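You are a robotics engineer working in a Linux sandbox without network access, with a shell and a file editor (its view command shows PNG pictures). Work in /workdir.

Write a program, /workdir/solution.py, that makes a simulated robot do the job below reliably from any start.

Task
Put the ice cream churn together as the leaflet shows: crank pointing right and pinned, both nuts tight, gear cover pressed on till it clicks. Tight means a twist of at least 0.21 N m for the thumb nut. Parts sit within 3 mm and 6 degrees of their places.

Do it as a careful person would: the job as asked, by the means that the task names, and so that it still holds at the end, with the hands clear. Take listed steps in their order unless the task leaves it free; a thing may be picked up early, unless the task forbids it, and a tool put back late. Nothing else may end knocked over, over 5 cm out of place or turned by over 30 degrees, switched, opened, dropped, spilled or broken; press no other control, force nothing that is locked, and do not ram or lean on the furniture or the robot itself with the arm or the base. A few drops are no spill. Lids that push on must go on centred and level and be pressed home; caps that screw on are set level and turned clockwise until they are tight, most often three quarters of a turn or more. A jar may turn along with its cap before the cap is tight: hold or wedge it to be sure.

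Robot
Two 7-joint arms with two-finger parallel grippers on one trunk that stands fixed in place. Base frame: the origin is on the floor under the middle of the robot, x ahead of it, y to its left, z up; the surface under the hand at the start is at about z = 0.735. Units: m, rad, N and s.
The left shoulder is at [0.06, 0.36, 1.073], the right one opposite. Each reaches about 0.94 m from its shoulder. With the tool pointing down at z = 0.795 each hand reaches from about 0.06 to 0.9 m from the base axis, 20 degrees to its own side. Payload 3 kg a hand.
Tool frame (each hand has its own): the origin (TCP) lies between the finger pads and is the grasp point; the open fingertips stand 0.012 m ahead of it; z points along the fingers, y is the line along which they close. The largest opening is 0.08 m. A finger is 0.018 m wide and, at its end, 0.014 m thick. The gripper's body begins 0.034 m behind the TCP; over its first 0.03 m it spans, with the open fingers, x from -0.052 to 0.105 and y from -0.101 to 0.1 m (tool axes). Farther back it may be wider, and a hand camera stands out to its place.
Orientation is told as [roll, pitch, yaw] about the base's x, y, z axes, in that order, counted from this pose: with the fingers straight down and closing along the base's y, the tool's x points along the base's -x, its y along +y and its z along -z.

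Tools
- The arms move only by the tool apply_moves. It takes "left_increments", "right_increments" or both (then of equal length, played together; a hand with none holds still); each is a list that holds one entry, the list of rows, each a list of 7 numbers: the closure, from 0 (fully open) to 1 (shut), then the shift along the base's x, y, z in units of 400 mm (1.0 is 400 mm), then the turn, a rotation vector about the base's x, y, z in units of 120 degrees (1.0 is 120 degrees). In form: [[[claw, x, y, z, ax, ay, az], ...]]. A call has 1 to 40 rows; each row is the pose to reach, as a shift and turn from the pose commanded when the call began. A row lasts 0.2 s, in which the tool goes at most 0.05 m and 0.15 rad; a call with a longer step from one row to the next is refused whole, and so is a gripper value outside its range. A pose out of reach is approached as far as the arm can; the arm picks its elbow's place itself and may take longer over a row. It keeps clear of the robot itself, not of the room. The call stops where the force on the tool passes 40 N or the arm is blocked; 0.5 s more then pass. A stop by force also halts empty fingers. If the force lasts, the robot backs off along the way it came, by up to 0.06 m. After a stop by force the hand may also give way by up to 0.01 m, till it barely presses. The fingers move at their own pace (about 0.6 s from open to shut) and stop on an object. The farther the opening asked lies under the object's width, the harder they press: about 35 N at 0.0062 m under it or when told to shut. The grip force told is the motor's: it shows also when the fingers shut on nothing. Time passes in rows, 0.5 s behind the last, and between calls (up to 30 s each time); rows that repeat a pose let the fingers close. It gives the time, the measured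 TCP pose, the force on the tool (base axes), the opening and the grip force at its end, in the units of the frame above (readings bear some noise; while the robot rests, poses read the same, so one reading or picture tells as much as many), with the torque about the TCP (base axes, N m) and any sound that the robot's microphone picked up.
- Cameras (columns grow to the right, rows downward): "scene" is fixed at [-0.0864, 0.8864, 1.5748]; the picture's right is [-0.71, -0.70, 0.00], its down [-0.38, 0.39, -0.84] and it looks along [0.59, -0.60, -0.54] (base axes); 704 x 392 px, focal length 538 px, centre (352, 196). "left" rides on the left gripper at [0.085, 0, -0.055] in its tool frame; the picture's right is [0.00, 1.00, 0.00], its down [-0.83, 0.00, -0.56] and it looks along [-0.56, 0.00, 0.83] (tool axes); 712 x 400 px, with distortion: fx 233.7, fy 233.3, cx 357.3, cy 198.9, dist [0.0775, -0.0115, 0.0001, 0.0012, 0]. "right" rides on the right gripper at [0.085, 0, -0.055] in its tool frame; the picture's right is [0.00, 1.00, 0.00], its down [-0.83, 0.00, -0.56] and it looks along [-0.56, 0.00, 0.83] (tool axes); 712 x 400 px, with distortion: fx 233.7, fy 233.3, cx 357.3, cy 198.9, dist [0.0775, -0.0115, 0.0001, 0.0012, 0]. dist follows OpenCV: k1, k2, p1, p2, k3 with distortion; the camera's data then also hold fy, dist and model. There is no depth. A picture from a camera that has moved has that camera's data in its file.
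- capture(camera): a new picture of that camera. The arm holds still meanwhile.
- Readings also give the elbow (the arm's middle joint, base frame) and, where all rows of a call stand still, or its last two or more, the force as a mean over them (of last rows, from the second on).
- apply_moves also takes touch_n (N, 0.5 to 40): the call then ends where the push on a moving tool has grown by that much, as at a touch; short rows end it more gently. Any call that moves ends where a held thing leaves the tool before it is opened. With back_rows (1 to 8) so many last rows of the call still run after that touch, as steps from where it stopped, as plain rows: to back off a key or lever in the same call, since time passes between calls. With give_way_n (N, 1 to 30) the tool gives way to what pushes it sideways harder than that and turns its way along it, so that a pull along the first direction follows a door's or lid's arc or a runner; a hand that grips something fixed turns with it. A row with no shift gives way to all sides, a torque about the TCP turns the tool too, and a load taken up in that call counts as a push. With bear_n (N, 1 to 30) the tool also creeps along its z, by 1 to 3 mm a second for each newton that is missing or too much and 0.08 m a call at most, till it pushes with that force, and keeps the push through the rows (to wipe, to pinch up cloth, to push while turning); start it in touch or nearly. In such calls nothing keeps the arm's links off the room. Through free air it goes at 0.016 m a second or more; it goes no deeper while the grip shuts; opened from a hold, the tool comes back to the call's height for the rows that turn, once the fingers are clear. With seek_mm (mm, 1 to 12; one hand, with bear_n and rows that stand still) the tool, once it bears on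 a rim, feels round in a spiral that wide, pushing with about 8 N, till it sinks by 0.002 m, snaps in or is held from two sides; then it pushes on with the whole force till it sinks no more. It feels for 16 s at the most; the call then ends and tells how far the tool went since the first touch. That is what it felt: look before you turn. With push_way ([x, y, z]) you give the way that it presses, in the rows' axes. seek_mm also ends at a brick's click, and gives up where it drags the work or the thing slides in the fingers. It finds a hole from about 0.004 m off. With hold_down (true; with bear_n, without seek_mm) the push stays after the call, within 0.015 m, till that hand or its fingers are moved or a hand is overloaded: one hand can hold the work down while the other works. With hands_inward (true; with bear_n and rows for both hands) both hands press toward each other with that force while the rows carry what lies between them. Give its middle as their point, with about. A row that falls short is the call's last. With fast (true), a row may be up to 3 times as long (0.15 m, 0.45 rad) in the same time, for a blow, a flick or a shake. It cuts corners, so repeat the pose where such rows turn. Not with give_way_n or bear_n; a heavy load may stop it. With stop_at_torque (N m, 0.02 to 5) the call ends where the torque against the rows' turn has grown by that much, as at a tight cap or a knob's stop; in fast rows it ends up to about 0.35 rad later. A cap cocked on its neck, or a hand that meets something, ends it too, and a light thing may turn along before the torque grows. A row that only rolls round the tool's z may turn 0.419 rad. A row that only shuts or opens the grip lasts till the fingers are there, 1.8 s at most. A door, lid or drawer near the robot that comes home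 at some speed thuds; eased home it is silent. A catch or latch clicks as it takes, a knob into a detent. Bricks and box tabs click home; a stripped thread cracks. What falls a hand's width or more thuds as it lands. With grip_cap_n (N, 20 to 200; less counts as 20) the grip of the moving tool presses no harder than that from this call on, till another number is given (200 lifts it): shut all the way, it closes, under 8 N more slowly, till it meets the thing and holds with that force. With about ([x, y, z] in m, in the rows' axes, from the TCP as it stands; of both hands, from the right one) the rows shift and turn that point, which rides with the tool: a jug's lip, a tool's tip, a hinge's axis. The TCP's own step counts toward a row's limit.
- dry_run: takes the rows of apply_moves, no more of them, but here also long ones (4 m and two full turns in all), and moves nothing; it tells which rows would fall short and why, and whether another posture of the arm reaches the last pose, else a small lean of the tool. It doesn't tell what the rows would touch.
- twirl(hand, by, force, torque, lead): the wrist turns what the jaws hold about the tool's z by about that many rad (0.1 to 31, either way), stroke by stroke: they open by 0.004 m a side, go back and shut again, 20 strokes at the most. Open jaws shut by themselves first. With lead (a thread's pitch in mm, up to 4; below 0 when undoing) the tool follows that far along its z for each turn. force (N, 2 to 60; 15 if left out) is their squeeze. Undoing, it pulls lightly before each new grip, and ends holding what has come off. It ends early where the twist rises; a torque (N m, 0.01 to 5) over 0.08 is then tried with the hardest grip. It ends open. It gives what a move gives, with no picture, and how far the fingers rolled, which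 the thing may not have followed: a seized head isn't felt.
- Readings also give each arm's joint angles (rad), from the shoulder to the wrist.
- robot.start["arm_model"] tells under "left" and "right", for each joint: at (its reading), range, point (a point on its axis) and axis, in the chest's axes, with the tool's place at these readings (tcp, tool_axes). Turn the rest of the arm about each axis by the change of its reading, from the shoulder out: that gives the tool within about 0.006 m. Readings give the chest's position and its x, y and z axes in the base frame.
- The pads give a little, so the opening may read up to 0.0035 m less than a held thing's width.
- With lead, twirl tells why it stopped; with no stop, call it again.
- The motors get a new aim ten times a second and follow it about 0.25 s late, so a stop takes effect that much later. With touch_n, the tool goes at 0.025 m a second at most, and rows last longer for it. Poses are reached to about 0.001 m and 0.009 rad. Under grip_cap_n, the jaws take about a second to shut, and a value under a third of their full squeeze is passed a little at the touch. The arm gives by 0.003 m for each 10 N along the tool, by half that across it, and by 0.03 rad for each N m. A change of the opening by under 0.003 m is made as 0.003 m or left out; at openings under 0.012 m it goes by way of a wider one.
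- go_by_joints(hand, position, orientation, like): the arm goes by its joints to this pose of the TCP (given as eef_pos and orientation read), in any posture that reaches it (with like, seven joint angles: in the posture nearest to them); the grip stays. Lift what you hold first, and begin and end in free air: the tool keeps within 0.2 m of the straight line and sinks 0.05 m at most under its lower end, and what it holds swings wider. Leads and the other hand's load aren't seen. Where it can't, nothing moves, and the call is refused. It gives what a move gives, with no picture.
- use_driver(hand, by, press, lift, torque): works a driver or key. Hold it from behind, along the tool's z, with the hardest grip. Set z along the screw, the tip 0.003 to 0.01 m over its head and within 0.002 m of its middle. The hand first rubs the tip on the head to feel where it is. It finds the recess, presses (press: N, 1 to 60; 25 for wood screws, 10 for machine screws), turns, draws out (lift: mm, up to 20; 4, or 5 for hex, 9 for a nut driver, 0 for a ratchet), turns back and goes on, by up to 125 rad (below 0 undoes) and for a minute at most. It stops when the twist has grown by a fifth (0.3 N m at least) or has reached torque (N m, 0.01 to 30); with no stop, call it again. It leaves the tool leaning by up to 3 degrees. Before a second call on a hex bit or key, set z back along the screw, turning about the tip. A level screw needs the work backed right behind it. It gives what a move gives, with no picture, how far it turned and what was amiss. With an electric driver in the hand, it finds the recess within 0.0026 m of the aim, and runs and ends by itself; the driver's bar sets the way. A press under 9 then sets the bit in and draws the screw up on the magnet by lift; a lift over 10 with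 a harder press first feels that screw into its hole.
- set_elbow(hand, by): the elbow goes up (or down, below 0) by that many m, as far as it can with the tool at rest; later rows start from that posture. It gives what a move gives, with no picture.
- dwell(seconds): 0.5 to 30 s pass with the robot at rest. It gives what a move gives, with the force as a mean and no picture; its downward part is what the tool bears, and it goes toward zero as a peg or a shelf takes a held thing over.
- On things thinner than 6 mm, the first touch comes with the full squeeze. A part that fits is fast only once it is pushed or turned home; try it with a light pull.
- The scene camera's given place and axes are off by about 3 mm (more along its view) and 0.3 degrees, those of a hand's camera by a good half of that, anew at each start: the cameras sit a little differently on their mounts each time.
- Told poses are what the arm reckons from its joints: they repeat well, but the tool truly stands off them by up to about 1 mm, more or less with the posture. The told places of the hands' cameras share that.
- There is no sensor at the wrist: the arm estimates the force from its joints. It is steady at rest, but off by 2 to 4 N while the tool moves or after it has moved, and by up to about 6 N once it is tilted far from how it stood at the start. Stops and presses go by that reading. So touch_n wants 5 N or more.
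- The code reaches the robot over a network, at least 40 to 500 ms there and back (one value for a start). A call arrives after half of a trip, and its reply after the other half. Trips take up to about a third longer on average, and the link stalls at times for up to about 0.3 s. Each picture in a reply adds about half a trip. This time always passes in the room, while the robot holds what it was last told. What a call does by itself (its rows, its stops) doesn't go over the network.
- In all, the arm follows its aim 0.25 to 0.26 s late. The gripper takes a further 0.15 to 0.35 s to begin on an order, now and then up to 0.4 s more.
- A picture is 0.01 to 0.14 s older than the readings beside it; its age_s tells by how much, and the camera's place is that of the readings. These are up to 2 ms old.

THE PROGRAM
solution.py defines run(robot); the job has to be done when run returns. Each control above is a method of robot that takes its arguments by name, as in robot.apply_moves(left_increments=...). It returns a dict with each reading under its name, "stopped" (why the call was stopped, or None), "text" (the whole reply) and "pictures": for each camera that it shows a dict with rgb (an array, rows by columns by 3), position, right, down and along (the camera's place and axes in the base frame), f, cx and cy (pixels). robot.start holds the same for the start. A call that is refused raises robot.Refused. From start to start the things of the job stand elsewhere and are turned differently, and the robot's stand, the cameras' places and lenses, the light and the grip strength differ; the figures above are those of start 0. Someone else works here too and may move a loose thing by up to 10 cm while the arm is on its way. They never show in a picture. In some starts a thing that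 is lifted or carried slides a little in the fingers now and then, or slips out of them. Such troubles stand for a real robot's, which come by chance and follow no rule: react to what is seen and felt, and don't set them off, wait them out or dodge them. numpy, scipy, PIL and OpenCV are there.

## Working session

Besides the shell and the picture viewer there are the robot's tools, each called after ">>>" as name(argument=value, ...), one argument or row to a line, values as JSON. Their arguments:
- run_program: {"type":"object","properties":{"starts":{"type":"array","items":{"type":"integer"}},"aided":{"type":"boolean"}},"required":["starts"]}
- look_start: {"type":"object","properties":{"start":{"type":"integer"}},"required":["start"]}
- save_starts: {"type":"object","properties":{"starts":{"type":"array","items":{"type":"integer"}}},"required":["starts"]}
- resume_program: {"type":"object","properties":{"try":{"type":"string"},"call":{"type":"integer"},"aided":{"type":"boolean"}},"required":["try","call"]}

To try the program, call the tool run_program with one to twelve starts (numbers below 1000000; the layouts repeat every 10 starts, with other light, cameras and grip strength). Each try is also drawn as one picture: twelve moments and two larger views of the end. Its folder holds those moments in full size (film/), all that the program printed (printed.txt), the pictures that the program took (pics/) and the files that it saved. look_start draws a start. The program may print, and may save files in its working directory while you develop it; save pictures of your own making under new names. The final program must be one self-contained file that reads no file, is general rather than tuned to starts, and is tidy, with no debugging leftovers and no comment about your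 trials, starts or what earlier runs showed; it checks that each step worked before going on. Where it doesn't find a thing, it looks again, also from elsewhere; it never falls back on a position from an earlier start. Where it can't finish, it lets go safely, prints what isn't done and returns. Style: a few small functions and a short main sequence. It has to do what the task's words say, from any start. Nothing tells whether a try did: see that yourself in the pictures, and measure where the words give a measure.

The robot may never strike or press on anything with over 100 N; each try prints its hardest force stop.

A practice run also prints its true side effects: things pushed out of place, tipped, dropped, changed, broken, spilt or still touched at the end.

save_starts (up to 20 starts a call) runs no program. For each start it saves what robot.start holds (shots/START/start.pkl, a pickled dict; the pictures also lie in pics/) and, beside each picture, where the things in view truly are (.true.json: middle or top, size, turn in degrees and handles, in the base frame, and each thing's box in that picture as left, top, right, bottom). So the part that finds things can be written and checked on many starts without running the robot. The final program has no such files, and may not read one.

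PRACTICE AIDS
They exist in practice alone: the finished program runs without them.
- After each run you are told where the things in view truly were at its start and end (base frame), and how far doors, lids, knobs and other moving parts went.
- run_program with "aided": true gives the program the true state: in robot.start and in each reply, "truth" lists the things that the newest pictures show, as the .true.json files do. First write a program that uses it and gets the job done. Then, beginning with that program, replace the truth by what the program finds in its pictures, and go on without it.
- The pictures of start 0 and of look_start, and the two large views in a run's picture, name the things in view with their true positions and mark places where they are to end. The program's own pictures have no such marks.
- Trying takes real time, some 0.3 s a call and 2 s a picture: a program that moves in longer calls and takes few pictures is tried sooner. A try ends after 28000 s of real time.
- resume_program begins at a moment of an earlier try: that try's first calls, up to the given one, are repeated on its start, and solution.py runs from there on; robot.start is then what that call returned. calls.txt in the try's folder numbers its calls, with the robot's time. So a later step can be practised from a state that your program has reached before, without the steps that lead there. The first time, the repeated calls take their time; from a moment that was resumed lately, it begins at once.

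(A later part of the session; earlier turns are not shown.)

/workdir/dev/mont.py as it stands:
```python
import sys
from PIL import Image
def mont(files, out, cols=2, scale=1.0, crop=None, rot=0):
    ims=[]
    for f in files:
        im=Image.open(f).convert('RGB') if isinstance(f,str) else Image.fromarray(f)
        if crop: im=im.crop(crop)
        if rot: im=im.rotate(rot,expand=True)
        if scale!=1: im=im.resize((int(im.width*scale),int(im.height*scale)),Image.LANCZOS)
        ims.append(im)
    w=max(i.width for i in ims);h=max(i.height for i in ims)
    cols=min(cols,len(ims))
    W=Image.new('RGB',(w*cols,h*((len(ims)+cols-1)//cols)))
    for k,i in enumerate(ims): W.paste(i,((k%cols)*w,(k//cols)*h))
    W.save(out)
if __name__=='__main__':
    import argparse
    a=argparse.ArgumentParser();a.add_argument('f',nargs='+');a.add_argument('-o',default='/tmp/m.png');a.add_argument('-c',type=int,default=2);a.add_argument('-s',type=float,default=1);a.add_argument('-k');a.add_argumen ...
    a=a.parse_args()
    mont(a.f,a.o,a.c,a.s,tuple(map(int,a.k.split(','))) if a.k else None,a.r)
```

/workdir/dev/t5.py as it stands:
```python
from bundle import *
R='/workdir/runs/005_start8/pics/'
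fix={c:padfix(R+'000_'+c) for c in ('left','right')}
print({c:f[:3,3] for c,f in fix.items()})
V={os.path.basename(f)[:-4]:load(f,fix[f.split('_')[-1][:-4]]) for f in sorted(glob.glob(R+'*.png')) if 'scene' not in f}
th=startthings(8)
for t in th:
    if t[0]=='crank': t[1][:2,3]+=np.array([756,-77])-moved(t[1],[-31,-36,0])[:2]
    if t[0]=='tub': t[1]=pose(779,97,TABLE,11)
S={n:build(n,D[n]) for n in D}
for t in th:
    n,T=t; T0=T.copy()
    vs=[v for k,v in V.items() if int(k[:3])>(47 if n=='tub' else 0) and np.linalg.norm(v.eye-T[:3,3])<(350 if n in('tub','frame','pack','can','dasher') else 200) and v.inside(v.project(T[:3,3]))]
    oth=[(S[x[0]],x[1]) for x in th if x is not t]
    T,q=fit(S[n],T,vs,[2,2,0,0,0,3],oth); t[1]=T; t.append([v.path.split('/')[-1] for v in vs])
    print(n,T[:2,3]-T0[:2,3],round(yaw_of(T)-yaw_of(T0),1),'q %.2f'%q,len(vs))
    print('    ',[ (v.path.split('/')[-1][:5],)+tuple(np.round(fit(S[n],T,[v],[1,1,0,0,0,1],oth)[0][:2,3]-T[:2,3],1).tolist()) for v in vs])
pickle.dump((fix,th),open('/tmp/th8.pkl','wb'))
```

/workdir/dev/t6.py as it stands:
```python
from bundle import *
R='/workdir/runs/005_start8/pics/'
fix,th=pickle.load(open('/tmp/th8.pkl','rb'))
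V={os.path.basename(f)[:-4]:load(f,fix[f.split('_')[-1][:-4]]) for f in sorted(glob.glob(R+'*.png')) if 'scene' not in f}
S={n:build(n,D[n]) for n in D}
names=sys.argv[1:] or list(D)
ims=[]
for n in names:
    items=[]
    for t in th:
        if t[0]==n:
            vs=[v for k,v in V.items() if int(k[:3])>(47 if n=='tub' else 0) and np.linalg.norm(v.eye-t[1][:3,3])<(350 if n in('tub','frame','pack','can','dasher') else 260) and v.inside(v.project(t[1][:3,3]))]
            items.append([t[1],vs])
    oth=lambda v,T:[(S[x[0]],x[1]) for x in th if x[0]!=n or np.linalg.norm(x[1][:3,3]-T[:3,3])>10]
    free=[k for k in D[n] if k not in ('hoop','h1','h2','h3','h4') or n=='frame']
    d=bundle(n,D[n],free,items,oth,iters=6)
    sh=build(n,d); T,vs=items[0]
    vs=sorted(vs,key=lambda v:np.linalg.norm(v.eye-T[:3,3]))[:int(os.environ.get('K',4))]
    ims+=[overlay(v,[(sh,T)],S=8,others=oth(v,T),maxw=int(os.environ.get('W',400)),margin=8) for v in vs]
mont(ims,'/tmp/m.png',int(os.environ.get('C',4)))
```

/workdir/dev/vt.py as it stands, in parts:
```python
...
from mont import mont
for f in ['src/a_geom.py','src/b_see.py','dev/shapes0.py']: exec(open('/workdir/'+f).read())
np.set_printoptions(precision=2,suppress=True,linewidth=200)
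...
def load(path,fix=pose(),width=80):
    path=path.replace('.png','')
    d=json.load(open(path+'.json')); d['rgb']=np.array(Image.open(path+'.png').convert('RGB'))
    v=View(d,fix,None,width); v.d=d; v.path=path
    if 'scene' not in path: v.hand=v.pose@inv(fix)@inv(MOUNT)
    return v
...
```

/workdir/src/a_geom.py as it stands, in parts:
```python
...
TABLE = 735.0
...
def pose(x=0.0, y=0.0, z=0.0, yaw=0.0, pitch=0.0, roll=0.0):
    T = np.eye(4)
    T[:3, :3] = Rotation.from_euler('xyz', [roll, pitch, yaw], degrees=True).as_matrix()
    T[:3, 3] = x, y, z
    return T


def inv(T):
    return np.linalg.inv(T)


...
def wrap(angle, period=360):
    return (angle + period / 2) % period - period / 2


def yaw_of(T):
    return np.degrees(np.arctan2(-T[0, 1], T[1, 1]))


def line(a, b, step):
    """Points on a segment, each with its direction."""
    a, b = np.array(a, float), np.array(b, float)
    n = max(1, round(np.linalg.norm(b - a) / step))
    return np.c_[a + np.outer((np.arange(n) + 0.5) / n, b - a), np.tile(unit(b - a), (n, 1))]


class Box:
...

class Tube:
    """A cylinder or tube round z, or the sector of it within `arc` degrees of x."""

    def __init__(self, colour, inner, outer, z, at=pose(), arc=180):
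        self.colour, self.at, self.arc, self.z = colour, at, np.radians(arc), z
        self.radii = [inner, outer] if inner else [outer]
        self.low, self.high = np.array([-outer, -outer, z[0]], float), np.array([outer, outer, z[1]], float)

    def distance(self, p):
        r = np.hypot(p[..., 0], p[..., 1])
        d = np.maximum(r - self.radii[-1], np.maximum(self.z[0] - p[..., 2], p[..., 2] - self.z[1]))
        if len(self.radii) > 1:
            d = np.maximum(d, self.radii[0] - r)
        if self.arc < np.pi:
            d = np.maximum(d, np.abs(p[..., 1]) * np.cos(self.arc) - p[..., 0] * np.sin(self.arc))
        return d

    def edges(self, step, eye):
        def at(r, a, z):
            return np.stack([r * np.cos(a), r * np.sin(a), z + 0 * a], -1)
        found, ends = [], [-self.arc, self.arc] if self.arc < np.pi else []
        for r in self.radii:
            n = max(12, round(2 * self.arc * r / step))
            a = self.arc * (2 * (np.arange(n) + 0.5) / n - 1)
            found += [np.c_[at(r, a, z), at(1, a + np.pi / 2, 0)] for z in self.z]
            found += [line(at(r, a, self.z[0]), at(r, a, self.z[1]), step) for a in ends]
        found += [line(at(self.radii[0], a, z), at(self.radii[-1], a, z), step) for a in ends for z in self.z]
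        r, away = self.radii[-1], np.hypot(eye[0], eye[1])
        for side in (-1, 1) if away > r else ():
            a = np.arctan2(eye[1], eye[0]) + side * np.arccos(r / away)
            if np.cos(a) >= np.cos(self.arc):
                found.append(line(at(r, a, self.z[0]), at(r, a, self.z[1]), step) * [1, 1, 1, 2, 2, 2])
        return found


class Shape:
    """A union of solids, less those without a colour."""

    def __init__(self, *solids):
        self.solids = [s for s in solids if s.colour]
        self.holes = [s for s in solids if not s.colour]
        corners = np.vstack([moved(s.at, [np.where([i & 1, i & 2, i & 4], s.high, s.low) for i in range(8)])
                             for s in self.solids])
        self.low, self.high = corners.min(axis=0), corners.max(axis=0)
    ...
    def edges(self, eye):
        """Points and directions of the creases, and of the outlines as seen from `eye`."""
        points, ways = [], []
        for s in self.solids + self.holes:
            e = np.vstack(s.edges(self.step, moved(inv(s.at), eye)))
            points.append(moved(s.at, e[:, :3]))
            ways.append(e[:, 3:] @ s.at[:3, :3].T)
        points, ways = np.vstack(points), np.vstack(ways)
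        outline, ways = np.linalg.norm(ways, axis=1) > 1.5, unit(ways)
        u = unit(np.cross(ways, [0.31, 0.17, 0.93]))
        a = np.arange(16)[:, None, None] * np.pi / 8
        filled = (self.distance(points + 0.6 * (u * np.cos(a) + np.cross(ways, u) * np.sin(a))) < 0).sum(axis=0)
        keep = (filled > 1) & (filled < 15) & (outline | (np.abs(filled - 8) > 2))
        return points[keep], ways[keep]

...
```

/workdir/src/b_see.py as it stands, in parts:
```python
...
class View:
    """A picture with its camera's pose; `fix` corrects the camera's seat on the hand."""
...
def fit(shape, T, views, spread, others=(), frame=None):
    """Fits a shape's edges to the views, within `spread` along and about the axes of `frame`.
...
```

View /tmp/m1.png

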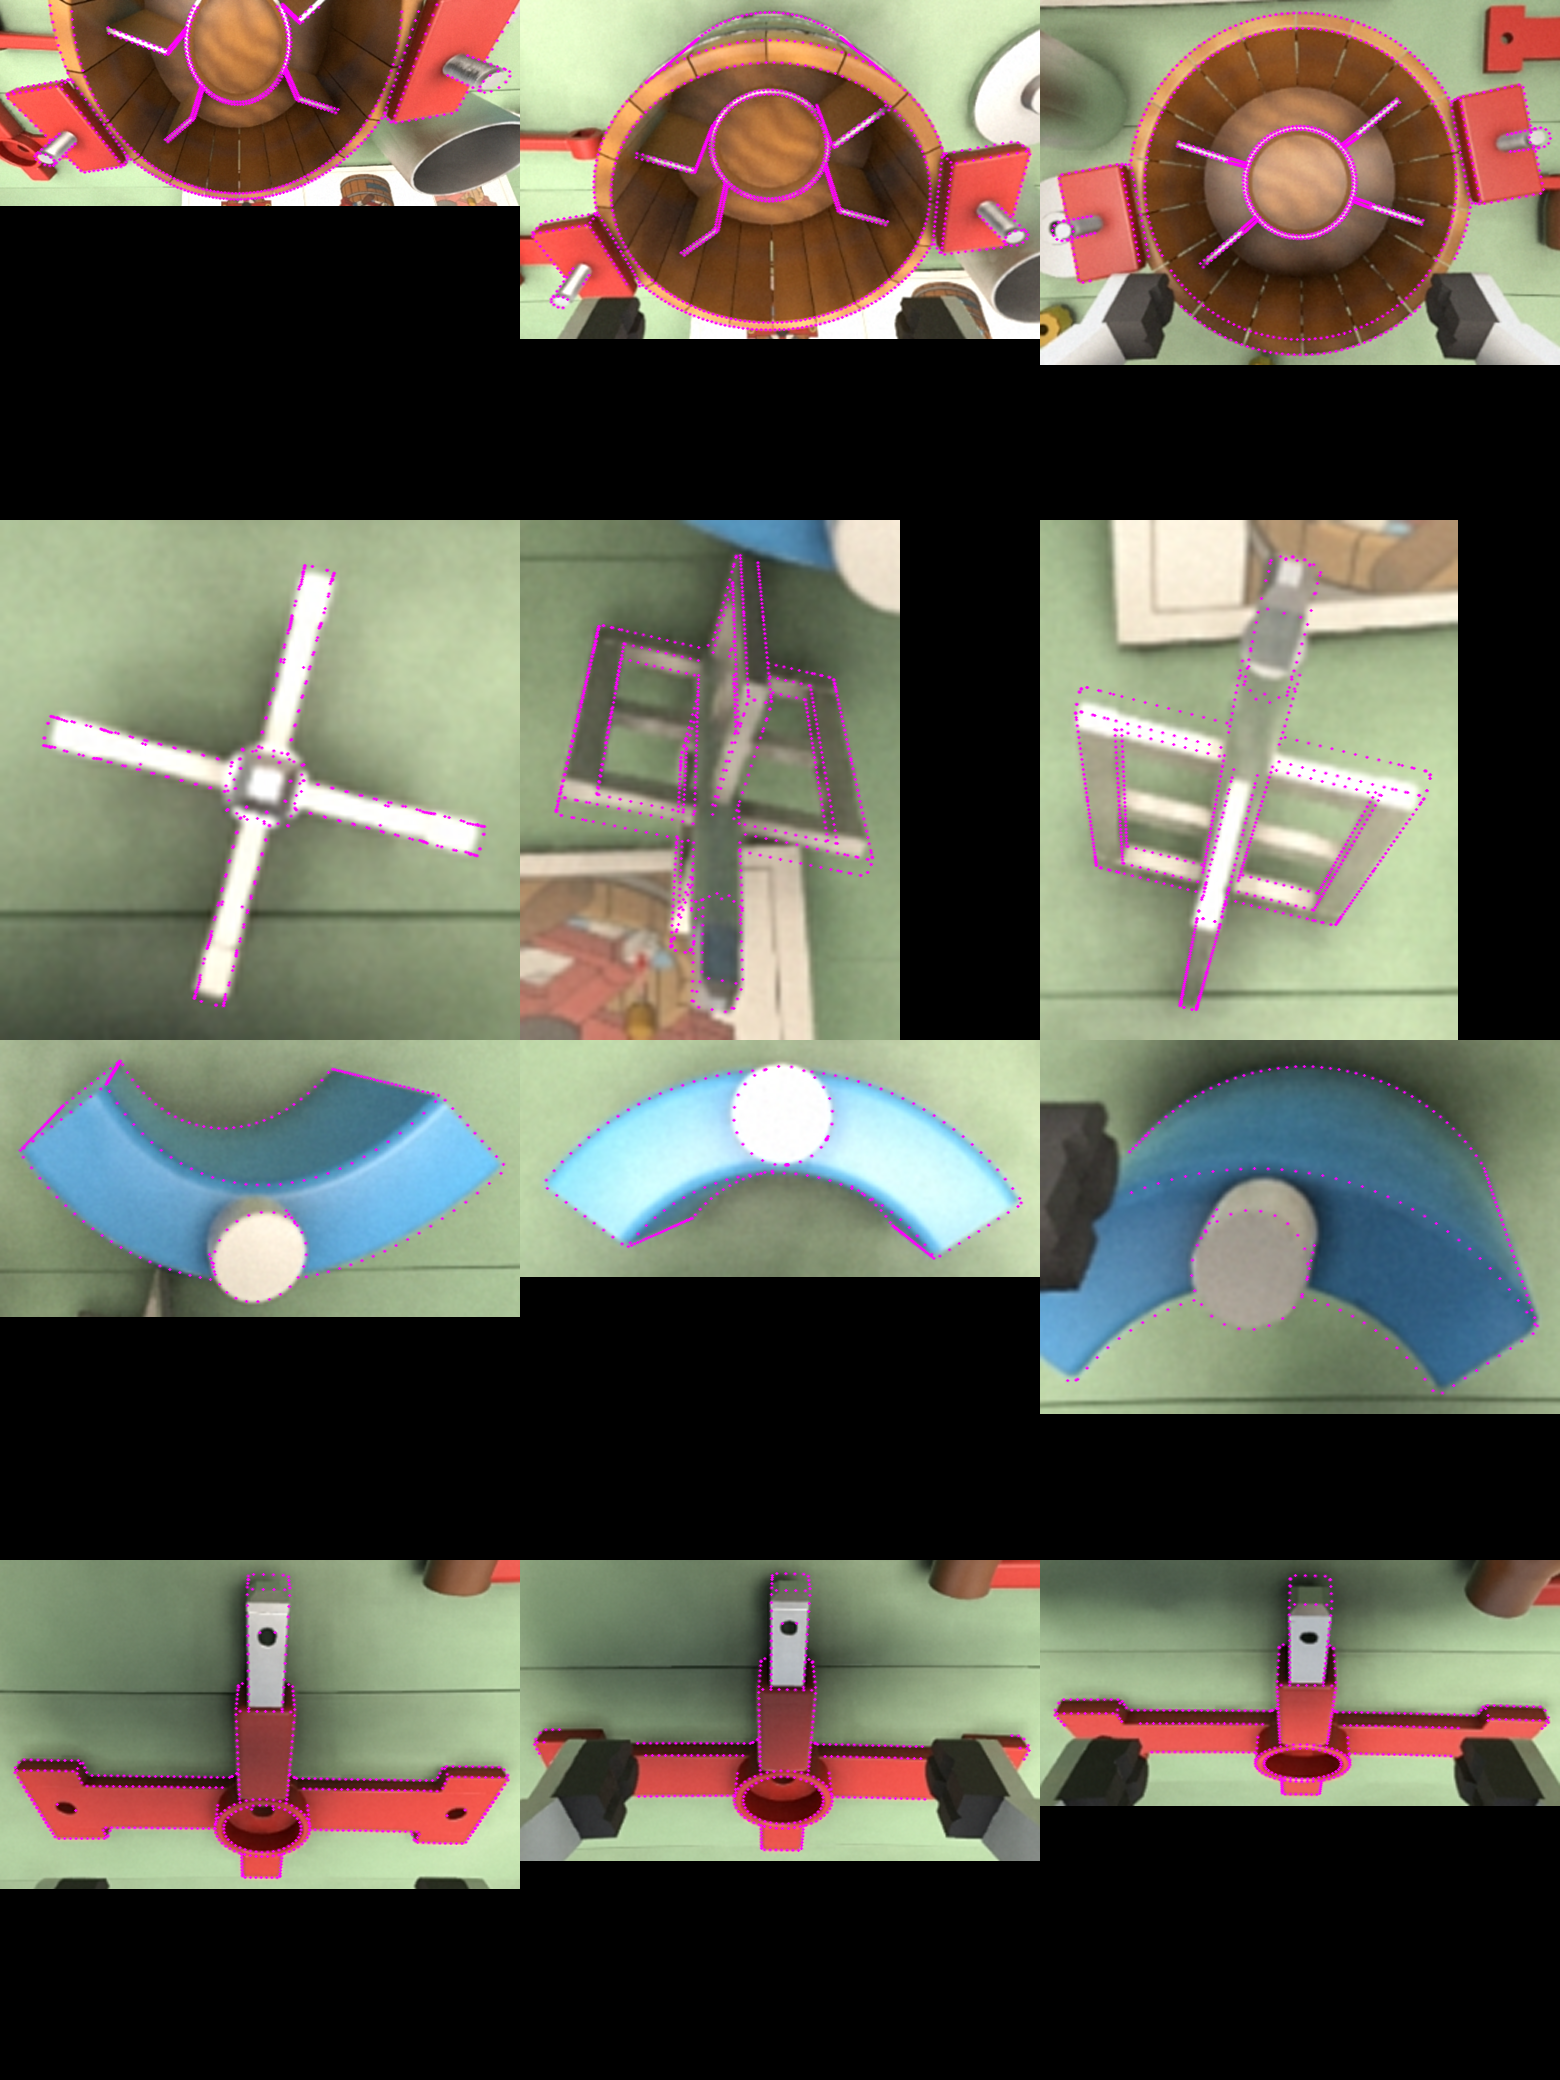

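View /tmp/m.png

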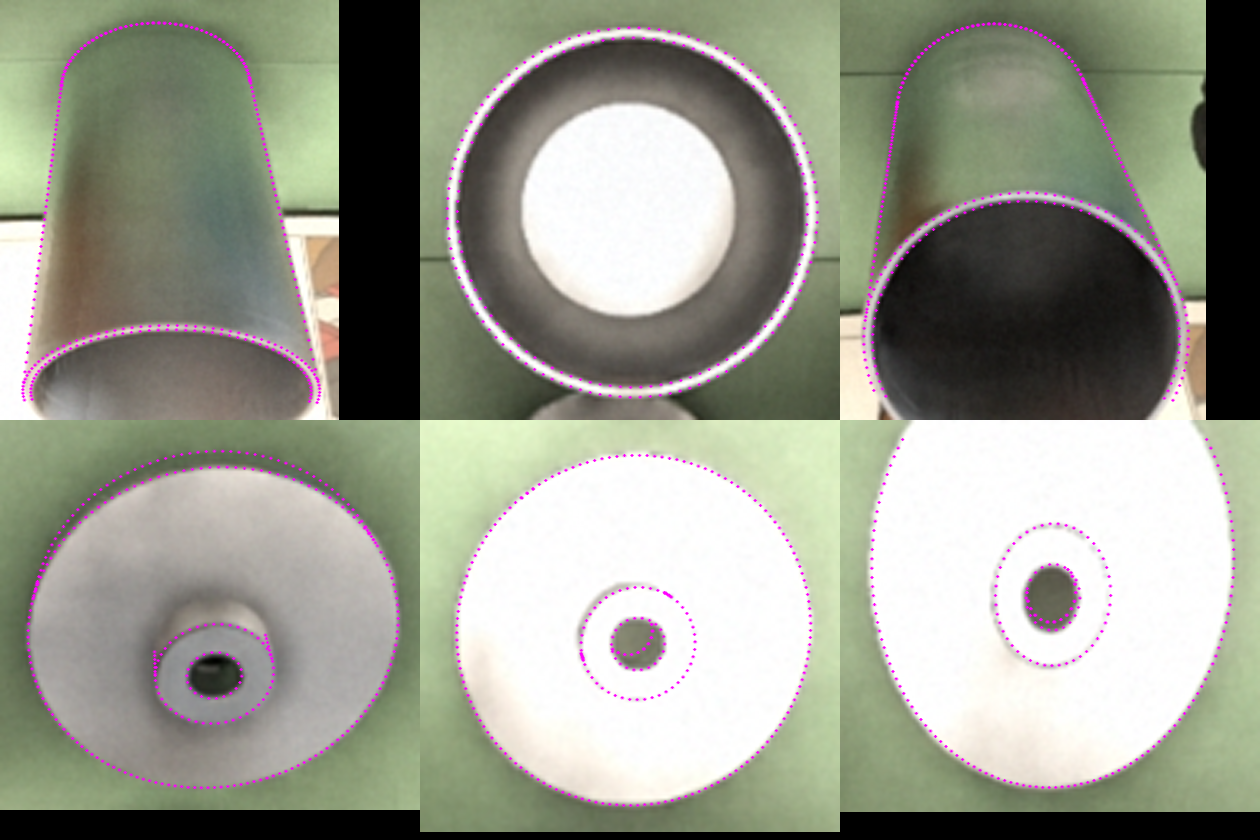

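```bash
cd /workdir; python3 - <<'E'
s=open('src/a_geom.py').read()
a=s.index('class Tube:'); b=s.index('class Shape:')
s=s[:a]+'''class Tube:
    """A tube round z, or its sector within `arc` degrees of x. Two outer radii make it a cone."""

    def __init__(self, colour, inner, outer, z, at=pose(), arc=180):
        self.colour, self.at, self.arc, self.z = colour, at, np.radians(arc), z
        self.inner, self.outer = inner, np.ones(2) * outer
        self.slope = (self.outer[1] - self.outer[0]) / (z[1] - z[0])
        r = self.outer.max()
        self.low, self.high = np.array([-r, -r, z[0]]), np.array([r, r, z[1]])

    def distance(self, p):
        r, up = np.hypot(p[..., 0], p[..., 1]), p[..., 2] - self.z[0]
        d = np.maximum((r - self.outer[0] - self.slope * up) / np.hypot(1, self.slope),
                       np.maximum(-up, p[..., 2] - self.z[1]))
        if self.inner:
            d = np.maximum(d, self.inner - r)
        if self.arc < np.pi:
            d = np.maximum(d, np.abs(p[..., 1]) * np.cos(self.arc) - p[..., 0] * np.sin(self.arc))
        return d

    def edges(self, step, eye):
        def at(r, a, z):
            return np.stack([r * np.cos(a), r * np.sin(a), z + 0 * a], -1)
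        found, ends = [], [-self.arc, self.arc] if self.arc < np.pi else []
        for radii in [self.outer, [self.inner] * 2] if self.inner else [self.outer]:
            n = max(12, round(2 * self.arc * max(radii) / step))
            a = self.arc * (2 * (np.arange(n) + 0.5) / n - 1)
            found += [np.c_[at(r, a, z), at(1, a + np.pi / 2, 0)] for r, z in zip(radii, self.z)]
            found += [line(at(radii[0], a, self.z[0]), at(radii[1], a, self.z[1]), step) for a in ends]
        found += [line(at(self.inner, a, z), at(r, a, z), step) for a in ends for r, z in zip(self.outer, self.z)]
        grazing = (self.outer[0] + self.slope * (eye[2] - self.z[0])) / (np.hypot(eye[0], eye[1]) + 1e-9)
        for side in (-1, 1) if abs(grazing) < 1 else ():
            a = np.arctan2(eye[1], eye[0]) + side * np.arccos(grazing)
            if np.cos(a) >= np.cos(self.arc):
                outline = line(at(self.outer[0], a, self.z[0]), at(self.outer[1], a, self.z[1]), step)
                found.append(outline * [1, 1, 1, 2, 2, 2])
        return found


'''+s[b:]
s=s.replace("(np.abs(filled - 8) > 2))","(np.abs(filled - 8) > 1))")
open('src/a_geom.py','w').write(s)
E
cat > dev/shapes0.py <<'E'
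# parametrised shapes for measuring
def AX(y, z): return pose(0, y, z, pitch=90)
D = dict(
 tub=dict(ri=78, ro=85.5, h=116.5, fl=14, ring_i=41.5, ring_o=44.3, ring_h=26, fin_a=29, fin_i=45.5, fin_h=83, fin_t=1.5, ear_i=81, ear_o=109.5, ear_w=25.5, ear_lo=117, ear_hi=127, stud=97, stud_r=4, stud_h=148),
 can=dict(ri=35.6, ro=37.7, h=98, fl=3),
 dasher=dict(r=4.7, sq=3.5, sq_lo=109, h=126, R=33.5, t=2, top=77, bw=7, b1=8, m0=35, m1=42, b2=70),
 lid=dict(R=41.6, lo=0, t=10.5, rb=12.8, h=22, hole=6),
 pack=dict(ri=48, ro=74, a=55, h=93, cr=11.3, cx=61, ch=110),
 frame=dict(L=111, w=16, t=7.5, pad=84, pw=26, hole=97, hr=4.8, ro=23, ri=19, ch=20.5, cr=6, hw=10.8, hh=19, h0=-69, b1=46.5, s0=-105, s1=-108, sw=6, sz=11, px=-96.5, pr=2.8),
 nut=dict(R=13.2, lo=4, h=18, r=4.5, fr=9),
 gear=dict(R=17.5, Ri=14.5, t=7, r=9, h=26, sq=4.2, tw=1),
 cover=dict(R=23, lo=4, c=23, h=24.5, Rt=21.5, fr=19),
 crank=dict(R=12.4, x0=-14.2, x1=1.7, sq=7, L=70, ax0=-11.2, ax1=-3.2, aw=6.2, hr=11.7, hx0=-59, hx1=-24, hx2=-15, nr=8.8, nx1=-1, z=12.2),
 pin=dict(R=7.4, lo=19, c=34, h=35.5, Rt=6, r=2.2),
 holder=dict(R=17, t=3, r=11, h=19),
)
def build(name, d):
    d = type('D', (), d)
    if name == 'tub':
        return Shape(Tube('wood', d.ri, d.ro, (0, d.h)), Tube('wood', 0, d.ri + 0.1, (0, d.fl)), Tube('steel', d.ring_i, d.ring_o, (0, d.ring_h)),
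            *[Box('steel', (d.fin_i, d.ri + 1), (-d.fin_t, d.fin_t), (0, d.fin_h), pose(yaw=a + s * d.fin_a)) for a in (90, -90) for s in (1, -1)],
            *[Box('red', (-d.ear_w, d.ear_w), (d.ear_i, d.ear_o), (d.ear_lo, d.ear_hi), pose(yaw=a)) for a in (0, 180)],
            *[Tube('steel', 0, d.stud_r, (d.ear_hi - 0.1, d.stud_h), pose(y=s * d.stud)) for s in (1, -1)])
    if name == 'can': return Shape(Tube('steel', d.ri, d.ro, (0, d.h)), Tube('steel', 0, d.ri + 0.1, (0, d.fl)))
    if name == 'dasher':
        return Shape(Tube('steel', 0, d.r, (0, d.sq_lo)), Box('steel', (-d.sq, d.sq), (-d.sq, d.sq), (d.sq_lo - 0.1, d.h)),
            *[Box('white', (-d.R, d.R), (-d.t, d.t), z, pose(yaw=a)) for a in (0, 90) for z in ((0, d.b1), (d.m0, d.m1), (d.b2, d.top))],
            *[Box('white', (d.R - d.bw, d.R), (-d.t, d.t), (0, d.top), pose(yaw=a)) for a in (0, 90, 180, 270)])
    if name == 'lid': return Shape(Tube('white', d.hole, d.R, (d.lo, d.t)), Tube('white', d.hole, d.rb, (d.t - 0.1, d.h)))
    if name == 'pack': return Shape(Tube('blue', d.ri, d.ro, (0, d.h), pose(-61), d.a), Tube('white', 0, d.cr, (d.h - 0.1, d.ch), pose(d.cx - 61)))
    if name == 'frame':
        return Shape(Box('red', (-d.w, d.w), (-d.pad - 0.1, d.pad + 0.1), (0, d.t)), *[Box('red', (-d.pw, d.pw), (d.pad, d.L), (0, d.t), pose(yaw=a)) for a in (0, 180)],
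            Tube('red', 0, d.ro, (0, d.ch)), Box('red', (d.h0, d.b1), (-d.hw, d.hw), (0, d.hh)), Tube(None, 0, d.ri, (d.t, d.ch + 0.1)),
            Box('steel', (d.s0, d.h0 + 0.1), (-d.sw, d.sw), (d.sz - d.sw, d.sz + d.sw)), Tube(None, 0, d.pr, (d.sz - d.sw - 0.1, d.sz + d.sw + 0.1), pose(d.px)),
            *[Tube(None, 0, r, (-0.1, d.t + 0.1), pose(0, y)) for y, r in ((d.hole, d.hr), (-d.hole, d.hr), (0, d.cr))])
    if name == 'nut': return Shape(Tube('brass', d.r, d.R, (d.lo, d.h)), Tube('brass', d.r, d.fr, (0, d.lo + 0.1)))
    if name == 'gear': return Shape(Tube('brass', 0, d.Ri, (0, d.t)), *[Box('brass', (-d.R, d.R), (-d.tw, d.tw), (0, d.t), pose(yaw=a)) for a in np.arange(8) * 22.5], Tube('brass', 0, d.r, (d.t - 0.1, d.h)), Box(None, (-d.sq, d.sq), (-d.sq, d.sq), (-0.1, d.h + 0.1)))
    if name == 'cover': return Shape(Tube('black', 0, d.R, (d.lo, d.c)), Tube('black', 0, (d.R, d.Rt), (d.c - 0.01, d.h)), Tube('black', 0, d.fr, (0, d.lo + 0.1)))
    if name == 'crank':
        return Shape(Tube('red', 0, d.R, (d.x0, d.x1), AX(0, d.z)), Box('red', (d.ax0, d.ax1), (-d.L, -10), (d.z - d.aw, d.z + d.aw)),
            Tube('wood', 0, d.hr, (d.hx0, d.hx1), AX(-d.L, d.z)), Tube('wood', 0, (d.hr, d.nr), (d.hx1 - 0.01, d.hx2), AX(-d.L, d.z)), Tube('wood', 0, d.nr, (d.hx2 - 0.01, d.nx1), AX(-d.L, d.z)), Box(None, (d.x0 - 0.1, d.x1 + 0.1), (-d.sq, d.sq), (d.z - d.sq, d.z + d.sq)))
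    if name == 'pin': return Shape(Tube('brass', 0, d.R, (d.lo, d.c)), Tube('brass', 0, (d.R, d.Rt), (d.c - 0.01, d.h)), Tube('steel', 0, d.r, (1, d.lo + 0.1)))
    if name == 'holder': return Shape(Tube('wood', 0, d.R, (0, d.t)), Tube('wood', 0, d.r, (d.t - 0.1, d.h)))
def hand_fingers(width):
    return Shape(*[Box('black', (-11, 11), (width / 2 - 1, width / 2 + out), z, pose(yaw=a)) for a in (0, 180) for out, z in ((16, (-13, 12)), (22, (10, 24)), (29, (20, 40)))],
                 Box('white', (-22, 22), (-102, 102), (34, 110)))
View.fingers = lambda s: [] if s.hand is None else [(hand_fingers(s.width), s.hand)]
E
sed -i 's/v.hand=v.pose@inv(fix)@inv(MOUNT)/v.hand=v.pose@inv(fix)@inv(MOUNT)@np.diag([-1.,1,-1,1])/' dev/vt.py
sed -i 's/^PC=.*/PC=np.array([[6.05,43.26,11.94],[7.21,50.39,11.09],[9.46,49.04,-4.66],[-8.91,48.39,-5.28],[-10.13,43.12,-4.5]])*[-1,1,-1]/' dev/bundle.py
cd dev; python3 t5.py | grep -v '^  '; K=3 C=6 W=260 python3 t6.py
```

```text
{'left': array([-0.46, -0.24, -0.82]), 'right': array([ 0.93, -0.5 ,  1.29])}
tub [-0.39 -0.88] -0.1 q 0.65 6
can [-0.55 -0.75] 0.0 q 0.58 12
dasher [ 0.06 -0.17] -0.3 q 0.52 8
lid [-0.7  -0.65] 0.0 q 0.70 1
pack [ 0.04 -0.88] 0.6 q 0.49 9
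pack [-0.21 -0.68] 0.3 q 0.46 7
frame [0.4  0.75] -0.3 q 0.69 6
gear [0.63 0.32] 3.0 q 0.58 4
crank [-1.27 -1.34] -1.2 q 0.62 3
pin [0.37 0.32] 0.0 q 0.55 7
nut [-0.66 -0.41] -0.0 q 0.53 1
nut [-1.11 -0.62] -0.0 q 0.55 2
cover [0.38 0.42] 0.0 q 0.40 5
holder [0.4 0.6] 0.0 q 0.66 7
tub q 0.74 rms 0.54 ri=78->78.22(0.03) ro=85.5->85.7(0.03) h=116.5->116.87(0.04) fl=14->13.54(0.10) ring_i=41.5->41.65(0.07) ring_o=44.3->44.34(0.07) ring_h=26->25.95(0.11) fin_a=29->28.9(0.04) fin_i=45.5->45.4(0.06) fin_h=83->83.02(0.09) fin_t=1.5->1.42(0.03) ear_i=81->81.37(0.06) ear_o=109.5->108.79(0.06) ear_w=25.5->25.62(0.05) ear_lo=117->119.54(0.11) ear_hi=127->127.74(0.06) stud=97->97.29(0.07) stud_r=4->3.91(0.04) stud_h=148->148.23(0.11)
can q 0.65 rms 0.59 ri=35.6->35.56(0.03) ro=37.7->37.62(0.02) h=98->97.62(0.03) fl=3->2.18(0.23)
dasher q 0.67 rms 0.51 r=4.7->4.79(0.05) sq=3.5->3.46(0.06) sq_lo=109->110.97(0.21) h=126->125.78(0.14) R=33.5->33.43(0.04) t=2->2.24(0.02) top=77->74.93(0.06) bw=7->7.57(0.07) b1=8->7.88(0.14) m0=35->36.17(0.16) m1=42->42.82(0.10) b2=70->68.21(0.14)
lid q 0.74 rms 0.41 R=41.6->41.42(0.05) lo=0->-0.56(0.41) t=10.5->10.53(0.21) rb=12.8->12.85(0.08) h=22->21.69(0.25) hole=6->5.85(0.09)
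pack q 0.63 rms 0.58 ri=48->47.56(0.10) ro=74->73.91(0.11) a=55->55.19(0.10) h=93->90.09(0.06) cr=11.3->11.27(0.03) cx=61->60.96(0.13) ch=110->108.99(0.08)
frame q 0.86 rms 0.40 L=111->110.47(0.10) w=16->16.04(0.07) t=7.5->6.94(0.05) pad=84->84.01(0.11) pw=26->25.74(0.11) hole=97->96.85(0.18) hr=4.8->4.28(0.14) ro=23->22.68(0.07) ri=19->18.72(0.08) ch=20.5->19.57(0.06) cr=6->5.66(0.23) hw=10.8->10.56(0.05) hh=19->18.19(0.15) h0=-69->-68.65(0.22) b1=46.5->46.08(0.38) s0=-105->-105.9(0.16) s1=-108->-108.0(0.58) sw=6->6.01(0.04) sz=11->12.18(0.12) px=-96.5->-96.1(0.17) pr=2.8->2.7(0.08)
nut q 0.66 rms 0.66 R=13.2->12.88(0.05) lo=4->4.95(0.08) h=18->17.74(0.06) r=4.5->4.42(0.05) fr=9->8.1(0.12)
gear q 0.70 rms 0.59 R=17.5->17.42(0.02) Ri=14.5->14.98(0.06) t=7->6.84(0.04) r=9->8.94(0.02) h=26->25.18(0.03) sq=4.2->3.81(0.03) tw=1->1.01(0.02)
cover q 0.63 rms 0.75 R=23->22.34(0.02) lo=4->3.13(0.10) c=23->22.26(0.04) h=24.5->22.16(0.09) Rt=21.5->21.86(0.06) fr=19->19.0(0.58)
crank q 0.73 rms 0.52 R=12.4->12.39(0.04) x0=-14.2->-14.74(0.21) x1=1.7->1.09(0.21) sq=7->6.5(0.07) L=70->69.73(0.07) ax0=-11.2->-11.62(0.20) ax1=-3.2->-3.71(0.20) aw=6.2->6.49(0.05) hr=11.7->12.01(0.03) hx0=-59->-58.75(0.21) hx1=-24->-23.87(0.36) hx2=-15->-13.46(0.38) nr=8.8->8.61(0.06) nx1=-1->-1.06(0.21) z=12.2->11.86(0.04)
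pin q 0.70 rms 0.57 R=7.4->7.37(0.03) lo=19->19.69(0.09) c=34->34.49(0.04) h=35.5->35.15(0.07) Rt=6->6.16(0.05) r=2.2->2.2(0.58)
holder q 0.76 rms 0.57 R=17->16.89(0.04) t=3->3.27(0.06) r=11->10.68(0.02) h=19->18.75(0.06)
```

View /tmp/m.png

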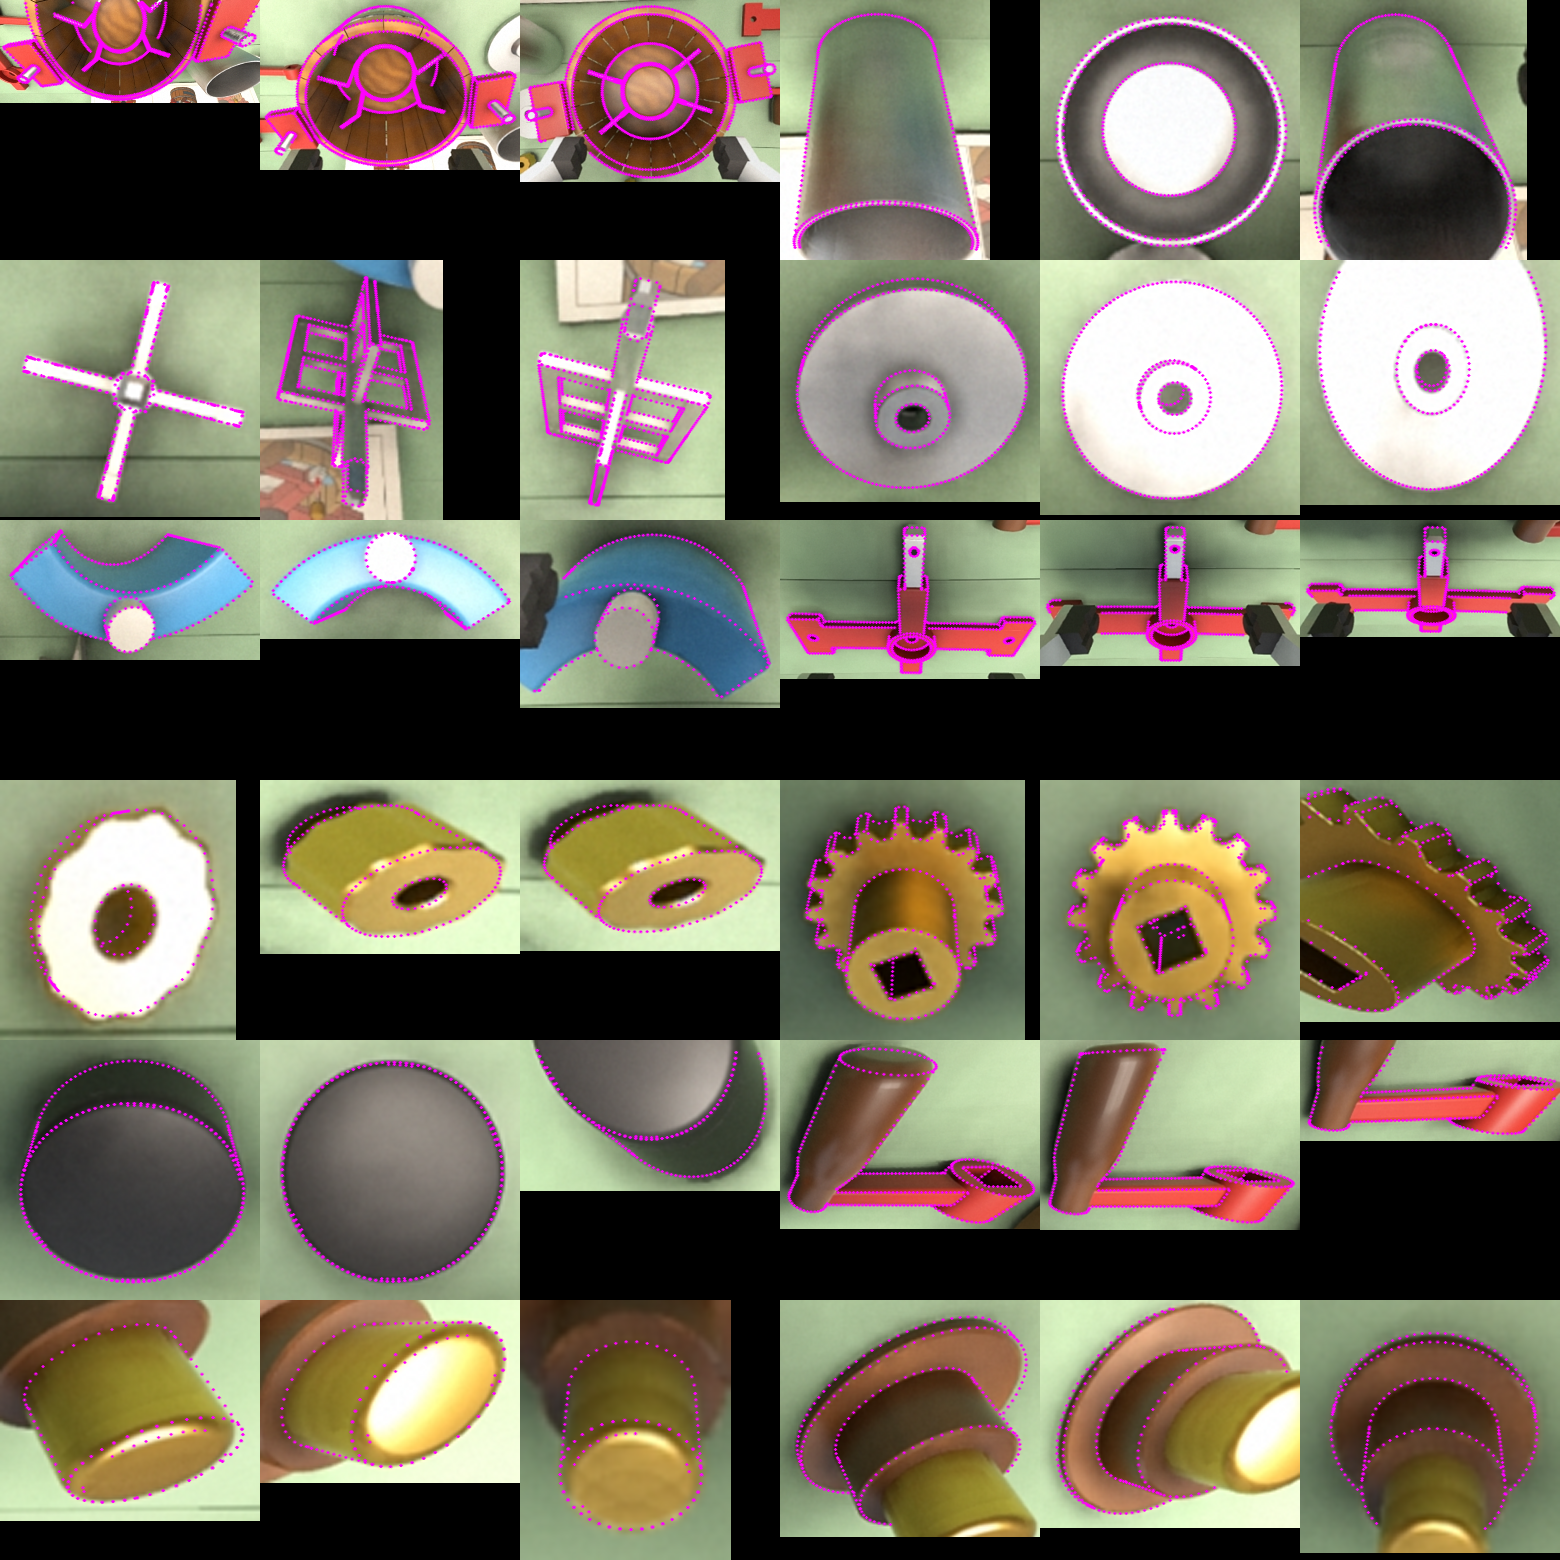

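```bash
cd /workdir; python3 - <<'E'
s=open('dev/shapes0.py').read()
a=s.index('D = dict('); b=s.index('def build')
s=s[:a]+'''D = dict(
 tub=dict(ri=78.2, ro=85.7, h=117, fl=14, ring_i=41.6, ring_o=44.3, ring_h=26, fin_a=29, fin_i=45.4, fin_h=83, fin_t=1.5, ear_i=81.3, ear_o=109, ear_w=25.7, ear_lo=120, ear_hi=128, stud=97.2, stud_r=4, stud_h=148.3),
 can=dict(ri=35.6, ro=37.7, h=98, fl=3),
 dasher=dict(r=4.8, sq=3.5, sq_lo=111, h=126, R=33.5, t=2.2, top=75, bw=7.5, b1=8, m0=36, m1=43, b2=68),
 lid=dict(R=41.5, lo=0, t=10.7, rb=12.9, h=22, hole=5.9),
 pack=dict(ri=47.6, ro=74, a=55, h=90.5, cr=11.3, cx=61, ch=109.5),
 frame=dict(L=110.8, w=16, t=8, pad=84, pw=26, hole=97, hr=4.5, ro=22.8, ri=18.8, ch=20.5, cr=5.8, hw=10.6, hh=19, h0=-69, b1=46.5, s0=-106, sw=6, sz=13, px=-96.3, pr=2.7),
 nut=dict(R=13, lo=5, h=18, r=4.5, fr=8),
 gear=dict(R=17.5, Ri=15, t=7.7, r=9, h=26, sq=3.9, tw=1),
 cover=dict(R=22.6, lo=4, c=23, h=24.5, Rt=21.2, fr=19),
 crank=dict(R=12.4, x0=-16, x1=0, sq=6.5, L=70, ax0=-12.5, ax1=-4.5, aw=6.5, hr=12, hx0=-60, hx1=-25, hx2=-14.5, nr=8.6, nx1=-2, z=12.4),
 pin=dict(R=7.4, lo=20, c=35, h=36, Rt=6.3, r=2.2),
 holder=dict(R=17, t=4, r=10.8, h=19.6),
)
'''+s[b:]
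open('dev/shapes0.py','w').write(s)
E
cat > src/d_arm.py <<'E'


# ---------------------------------------------------------------- arms

class Arm:
    """One arm. A hand's pose has its origin at the TCP, z up the fingers and the camera toward -x."""

    def __init__(self, robot, side):
        self.robot, self.side = robot, side
        self.sign = 1 if side == 'left' else -1
        self.shoulder = np.array([60, 360 * self.sign, 1073])
        self.read(robot.start)
        self.aim, self.opening, self.fix = self.pose, 80, pose()

    def read(self, reply):
        position, angles, force, width, grip = (np.array(reply[f'{self.side}_{name}']) for name in (
            'eef_pos', 'orientation', 'ft_force', 'gripper_width', 'grasp_force'))
        self.pose = pose(*1000 * position, *np.degrees(angles[::-1]))
        self.reply, self.force, self.width, self.grip = reply, force, 1000 * width, grip

    def numbers(self, H):
        """x, y, z, yaw, pitch and roll, the yaw counted as the wrist has to turn."""
        roll, pitch, yaw = Rotation.from_matrix(H[:3, :3]).as_euler('xyz', degrees=True)
        away = H[:2, 3] - self.shoulder[:2]
        middle = np.degrees(np.arctan2(away[1], away[0])) - 45 * self.sign
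        return np.array([*H[:3, 3], middle + wrap(yaw - middle), pitch, roll])

    def rows(self, path):
        return [[[1 - self.opening / 80, *((H[:3, 3] - self.aim[:3, 3]) / 400).tolist(),
                  *(Rotation.from_matrix(H[:3, :3] @ self.aim[:3, :3].T).as_rotvec(degrees=True) / 120).tolist()]
                 for H in path]]

    def play(self, path, **options):
        """Runs one call along the poses; tells why it ended early, if it did."""
        reply = self.robot.apply_moves(**{self.side + '_increments': self.rows(path)}, **options)
        self.read(reply)
        stop = reply['stopped'] or next((key for key in reply if 'out of reach' in key), None)
        self.aim = self.pose if stop or 'bear_n' in options else path[-1]
        return stop

    def move(self, goal, step=40, **options):
        start, end = self.numbers(self.aim), self.numbers(goal)
        turn = np.linalg.norm(end[3:] - start[3:])
        count = int(max(np.linalg.norm(end[:3] - start[:3]) / step, turn / 7.5)) + 1
        path = [pose(*n) for n in np.linspace(start, end, count + 1)[1:]]
        for piece in np.array_split(path, int(max(count / 39, turn / 140)) + 1):
            stop = self.play(piece, **options)
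            if stop:
                return stop

    def shift(self, by, **options):
        return self.move(pose(*by) @ self.aim, **options)

    def set_jaws(self, opening):
        self.opening = opening
        self.play([self.aim])

    def look(self):
        picture = self.robot.capture(camera=self.side)['pictures'][self.side]
        return View(picture, self.fix, self.pose, self.width)
E
cat > dev/exp.py <<'E'

# ---- experiment helpers
np.set_printoptions(precision=1, suppress=True, linewidth=220)
PC=np.array([[6.05,43.26,11.94],[7.21,50.39,11.09],[9.46,49.04,-4.66],[-8.91,48.39,-5.28],[-10.13,43.12,-4.5]])*[-1,1,-1]
class Pads:
    low=np.zeros(3);high=np.ones(3)
    def edges(s,eye):
        e=np.vstack([line(a+(b-a)*.1,b+(a-b)*.1,0.7) for C in (PC,PC*[1,-1,1]) for a,b in zip(C,C[1:])]); return e[:,:3],e[:,3:]
    def hides(s,p,e): return np.zeros(len(p),bool)
def calibrate(A):
    v=A.look(); H=v.hand; v.hand=None
    T,q=max((fit(Pads(),H@pose(*d),[v],[1.5,1.5,1.5,0,0,0],frame=H) for d in [(0,0,0),(3,0,-3),(-3,0,3)]),key=lambda r:r[1])
    A.fix=inv(v.pose)@H@inv(T)@v.pose; print('fix',A.side,A.fix[:3,3],round(q,2))
NAMES={'churn tub':'tub','cream can':'can','churn dasher':'dasher','can lid':'lid','freezer pack':'pack','gear frame':'frame','drive gear':'gear','churn crank':'crank','crank pin':'pin','thumb nut':'nut','gear cover':'cover'}
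OFF={'frame':(30,0),'crank':(31,36),'pack':(10,0)}
S={n:build(n,D[n]) for n in D}
def truths(r):
    out={}
    for t in r.get('truth',[]):
        if t['name'] in NAMES:
            n=NAMES[t['name']]; out.setdefault(n,[]).append(pose(t['centre'][0]*1000,t['centre'][1]*1000,t['foot_top_z'][0]*1000,t['yaw']+90)@pose(*OFF.get(n,(0,0))))
    return out
def nums(T): return np.r_[T[:3,3],Rotation.from_matrix(T[:3,:3]).as_euler('xyz',degrees=True)[::-1]]
def log(A,tag,stop=None):
    r=A.reply
    print('#%d'%A.robot._n,A.side[0],tag,nums(A.pose),'F',A.force,'T',r[A.side+'_torque'],'w %.1f g %.0f'%(A.width,A.grip),(stop or '').split('): ')[-1][:60])
    for k in r:
        if k not in ('text','truth','pictures','stopped','t','arm_model') and not k.startswith(('left_','right_','chest','stop')) and 'joints allow' not in k: print('   >',k,':',r[k])
def go(A,H,**kw):
    s=A.move(H,**kw)
    if s: log(A,'STOP',s)
    return s
CARRY=TABLE+200
def over(A,H,z=CARRY):
    if A.aim[2,3]<z-1: go(A,pose(0,0,z-A.aim[2,3])@A.aim)
    go(A,pose(0,0,z-H[2,3])@H)
def pick(A,name,T,G,opening,up=45,z=CARRY):
    A.opening=opening; over(A,T@G,z); go(A,pose(0,0,up)@T@G)
    v=A.look(); T2,q=fit(S[name],T,[v],[2,2,0,0,0,3 if name in('frame','crank','pack','gear','dasher') else 0]); print(name,'seen',nums(inv(T)@T2),'q %.2f'%q)
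    H=T2@G if name in('frame','crank','pack','gear','dasher') else pose(*(T2[:3,3]-T[:3,3]))@T@G
    go(A,pose(0,0,up/2)@H,step=10); go(A,H,step=5,touch_n=7)
    A.set_jaws(0); log(A,'grip')
    inhand=inv(A.pose)@T2
    go(A,pose(0,0,30)@A.aim,step=8)
    return inhand
def held(A,name,inhand,v=None,spread=(1.5,1,0,1,2,1)):
    v=v or A.look(); T,q=fit(S[name],A.pose@inhand,[v],spread,frame=A.pose); print(name,'in hand',nums(inv(A.pose@inhand)@T),'q %.2f'%q)
    return inv(A.pose)@T
def seetub(A,tub,others=(),v=None):
    v=v or A.look(); T,q=fit(S['tub'],tub,[v],[2,2,0,0,0,1.5],others); print('tub',nums(T),'q %.2f'%q); return T
def put(A,name,inhand,tub,seat,gap,extra=3,touch=6,others=(),z=CARRY):
    over(A,tub@seat@inv(inhand),z); go(A,pose(0,0,gap+6)@tub@seat@inv(inhand),step=20)
    v=A.look(); inhand=held(A,name,inhand,v); tub=seetub(A,tub,[(S[name],A.pose@inhand),*others],v)
    H=tub@seat@inv(inhand); go(A,pose(0,0,gap+3)@H,step=3); log(A,'above')
    s=A.move(pose(0,0,8)@H,step=4,touch_n=touch) if gap>10 else None
    s=s or A.move(pose(0,0,-extra)@H,step=1.5,touch_n=touch)
    log(A,'down',s); print('   part rel seat',nums(inv(tub@seat)@A.pose@inhand))
    return inhand,tub
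def release(A,by=8,up=40):
    A.set_jaws(min(80,A.width+by)); log(A,'open'); go(A,pose(0,0,up)@A.aim,step=10); A.look()
E
cat > dev/mk.sh <<'E'
#!/bin/bash
cd /workdir; cat src/a_geom.py src/b_see.py dev/shapes0.py src/d_arm.py dev/exp.py - > solution.py
E
chmod +x dev/mk.sh; dev/mk.sh <<'E'
def run(robot):
    L,R=Arm(robot,'left'),Arm(robot,'right'); t=truths(robot.start); calibrate(L)
    tub=t['tub'][0]
    def at(T,z,yaw=0,pitch=0,x=0,y=0): return pose(x,y,z,yaw-yaw_of(T),pitch)
    T=t['can'][0]; ih=pick(L,'can',T,at(T,86,0,-8),80,z=TABLE+240)
    ih,tub=put(L,'can',ih,tub,pose(0,0,14,yaw_of(T)-40),106,z=TABLE+250); release(L,8,60)
    T=t['dasher'][0]; ih=pick(L,'dasher',T,pose(0,0,119,0,-8),30,z=TABLE+240)
    ih,tub=put(L,'dasher',ih,tub,pose(0,0,17),98,z=TABLE+280); release(L,10,60)
    T=t['lid'][0]; ih=pick(L,'lid',T,at(T,24),45)
    ih,tub=put(L,'lid',ih,tub,pose(0,0,105,yaw_of(T)),42,extra=5); release(L,10,60)
    P=sorted(t['pack'],key=lambda T:-T[0,3])
    ih=pick(L,'pack',P[0],pose(0,0,105),45,z=TABLE+240)
    ih,tub=put(L,'pack',ih,tub,pose(61,0,14),106,z=TABLE+270); release(L,6,60)
    ih=pick(L,'pack',P[1],pose(0,0,105),45,z=TABLE+240)
    ih,tub=put(L,'pack',ih,tub,pose(-61,0,14,180),106,z=TABLE+270); release(L,6,60)
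    over(L,pose(500,350,0),TABLE+300); L.look()
E
```

```text
(no output)
```

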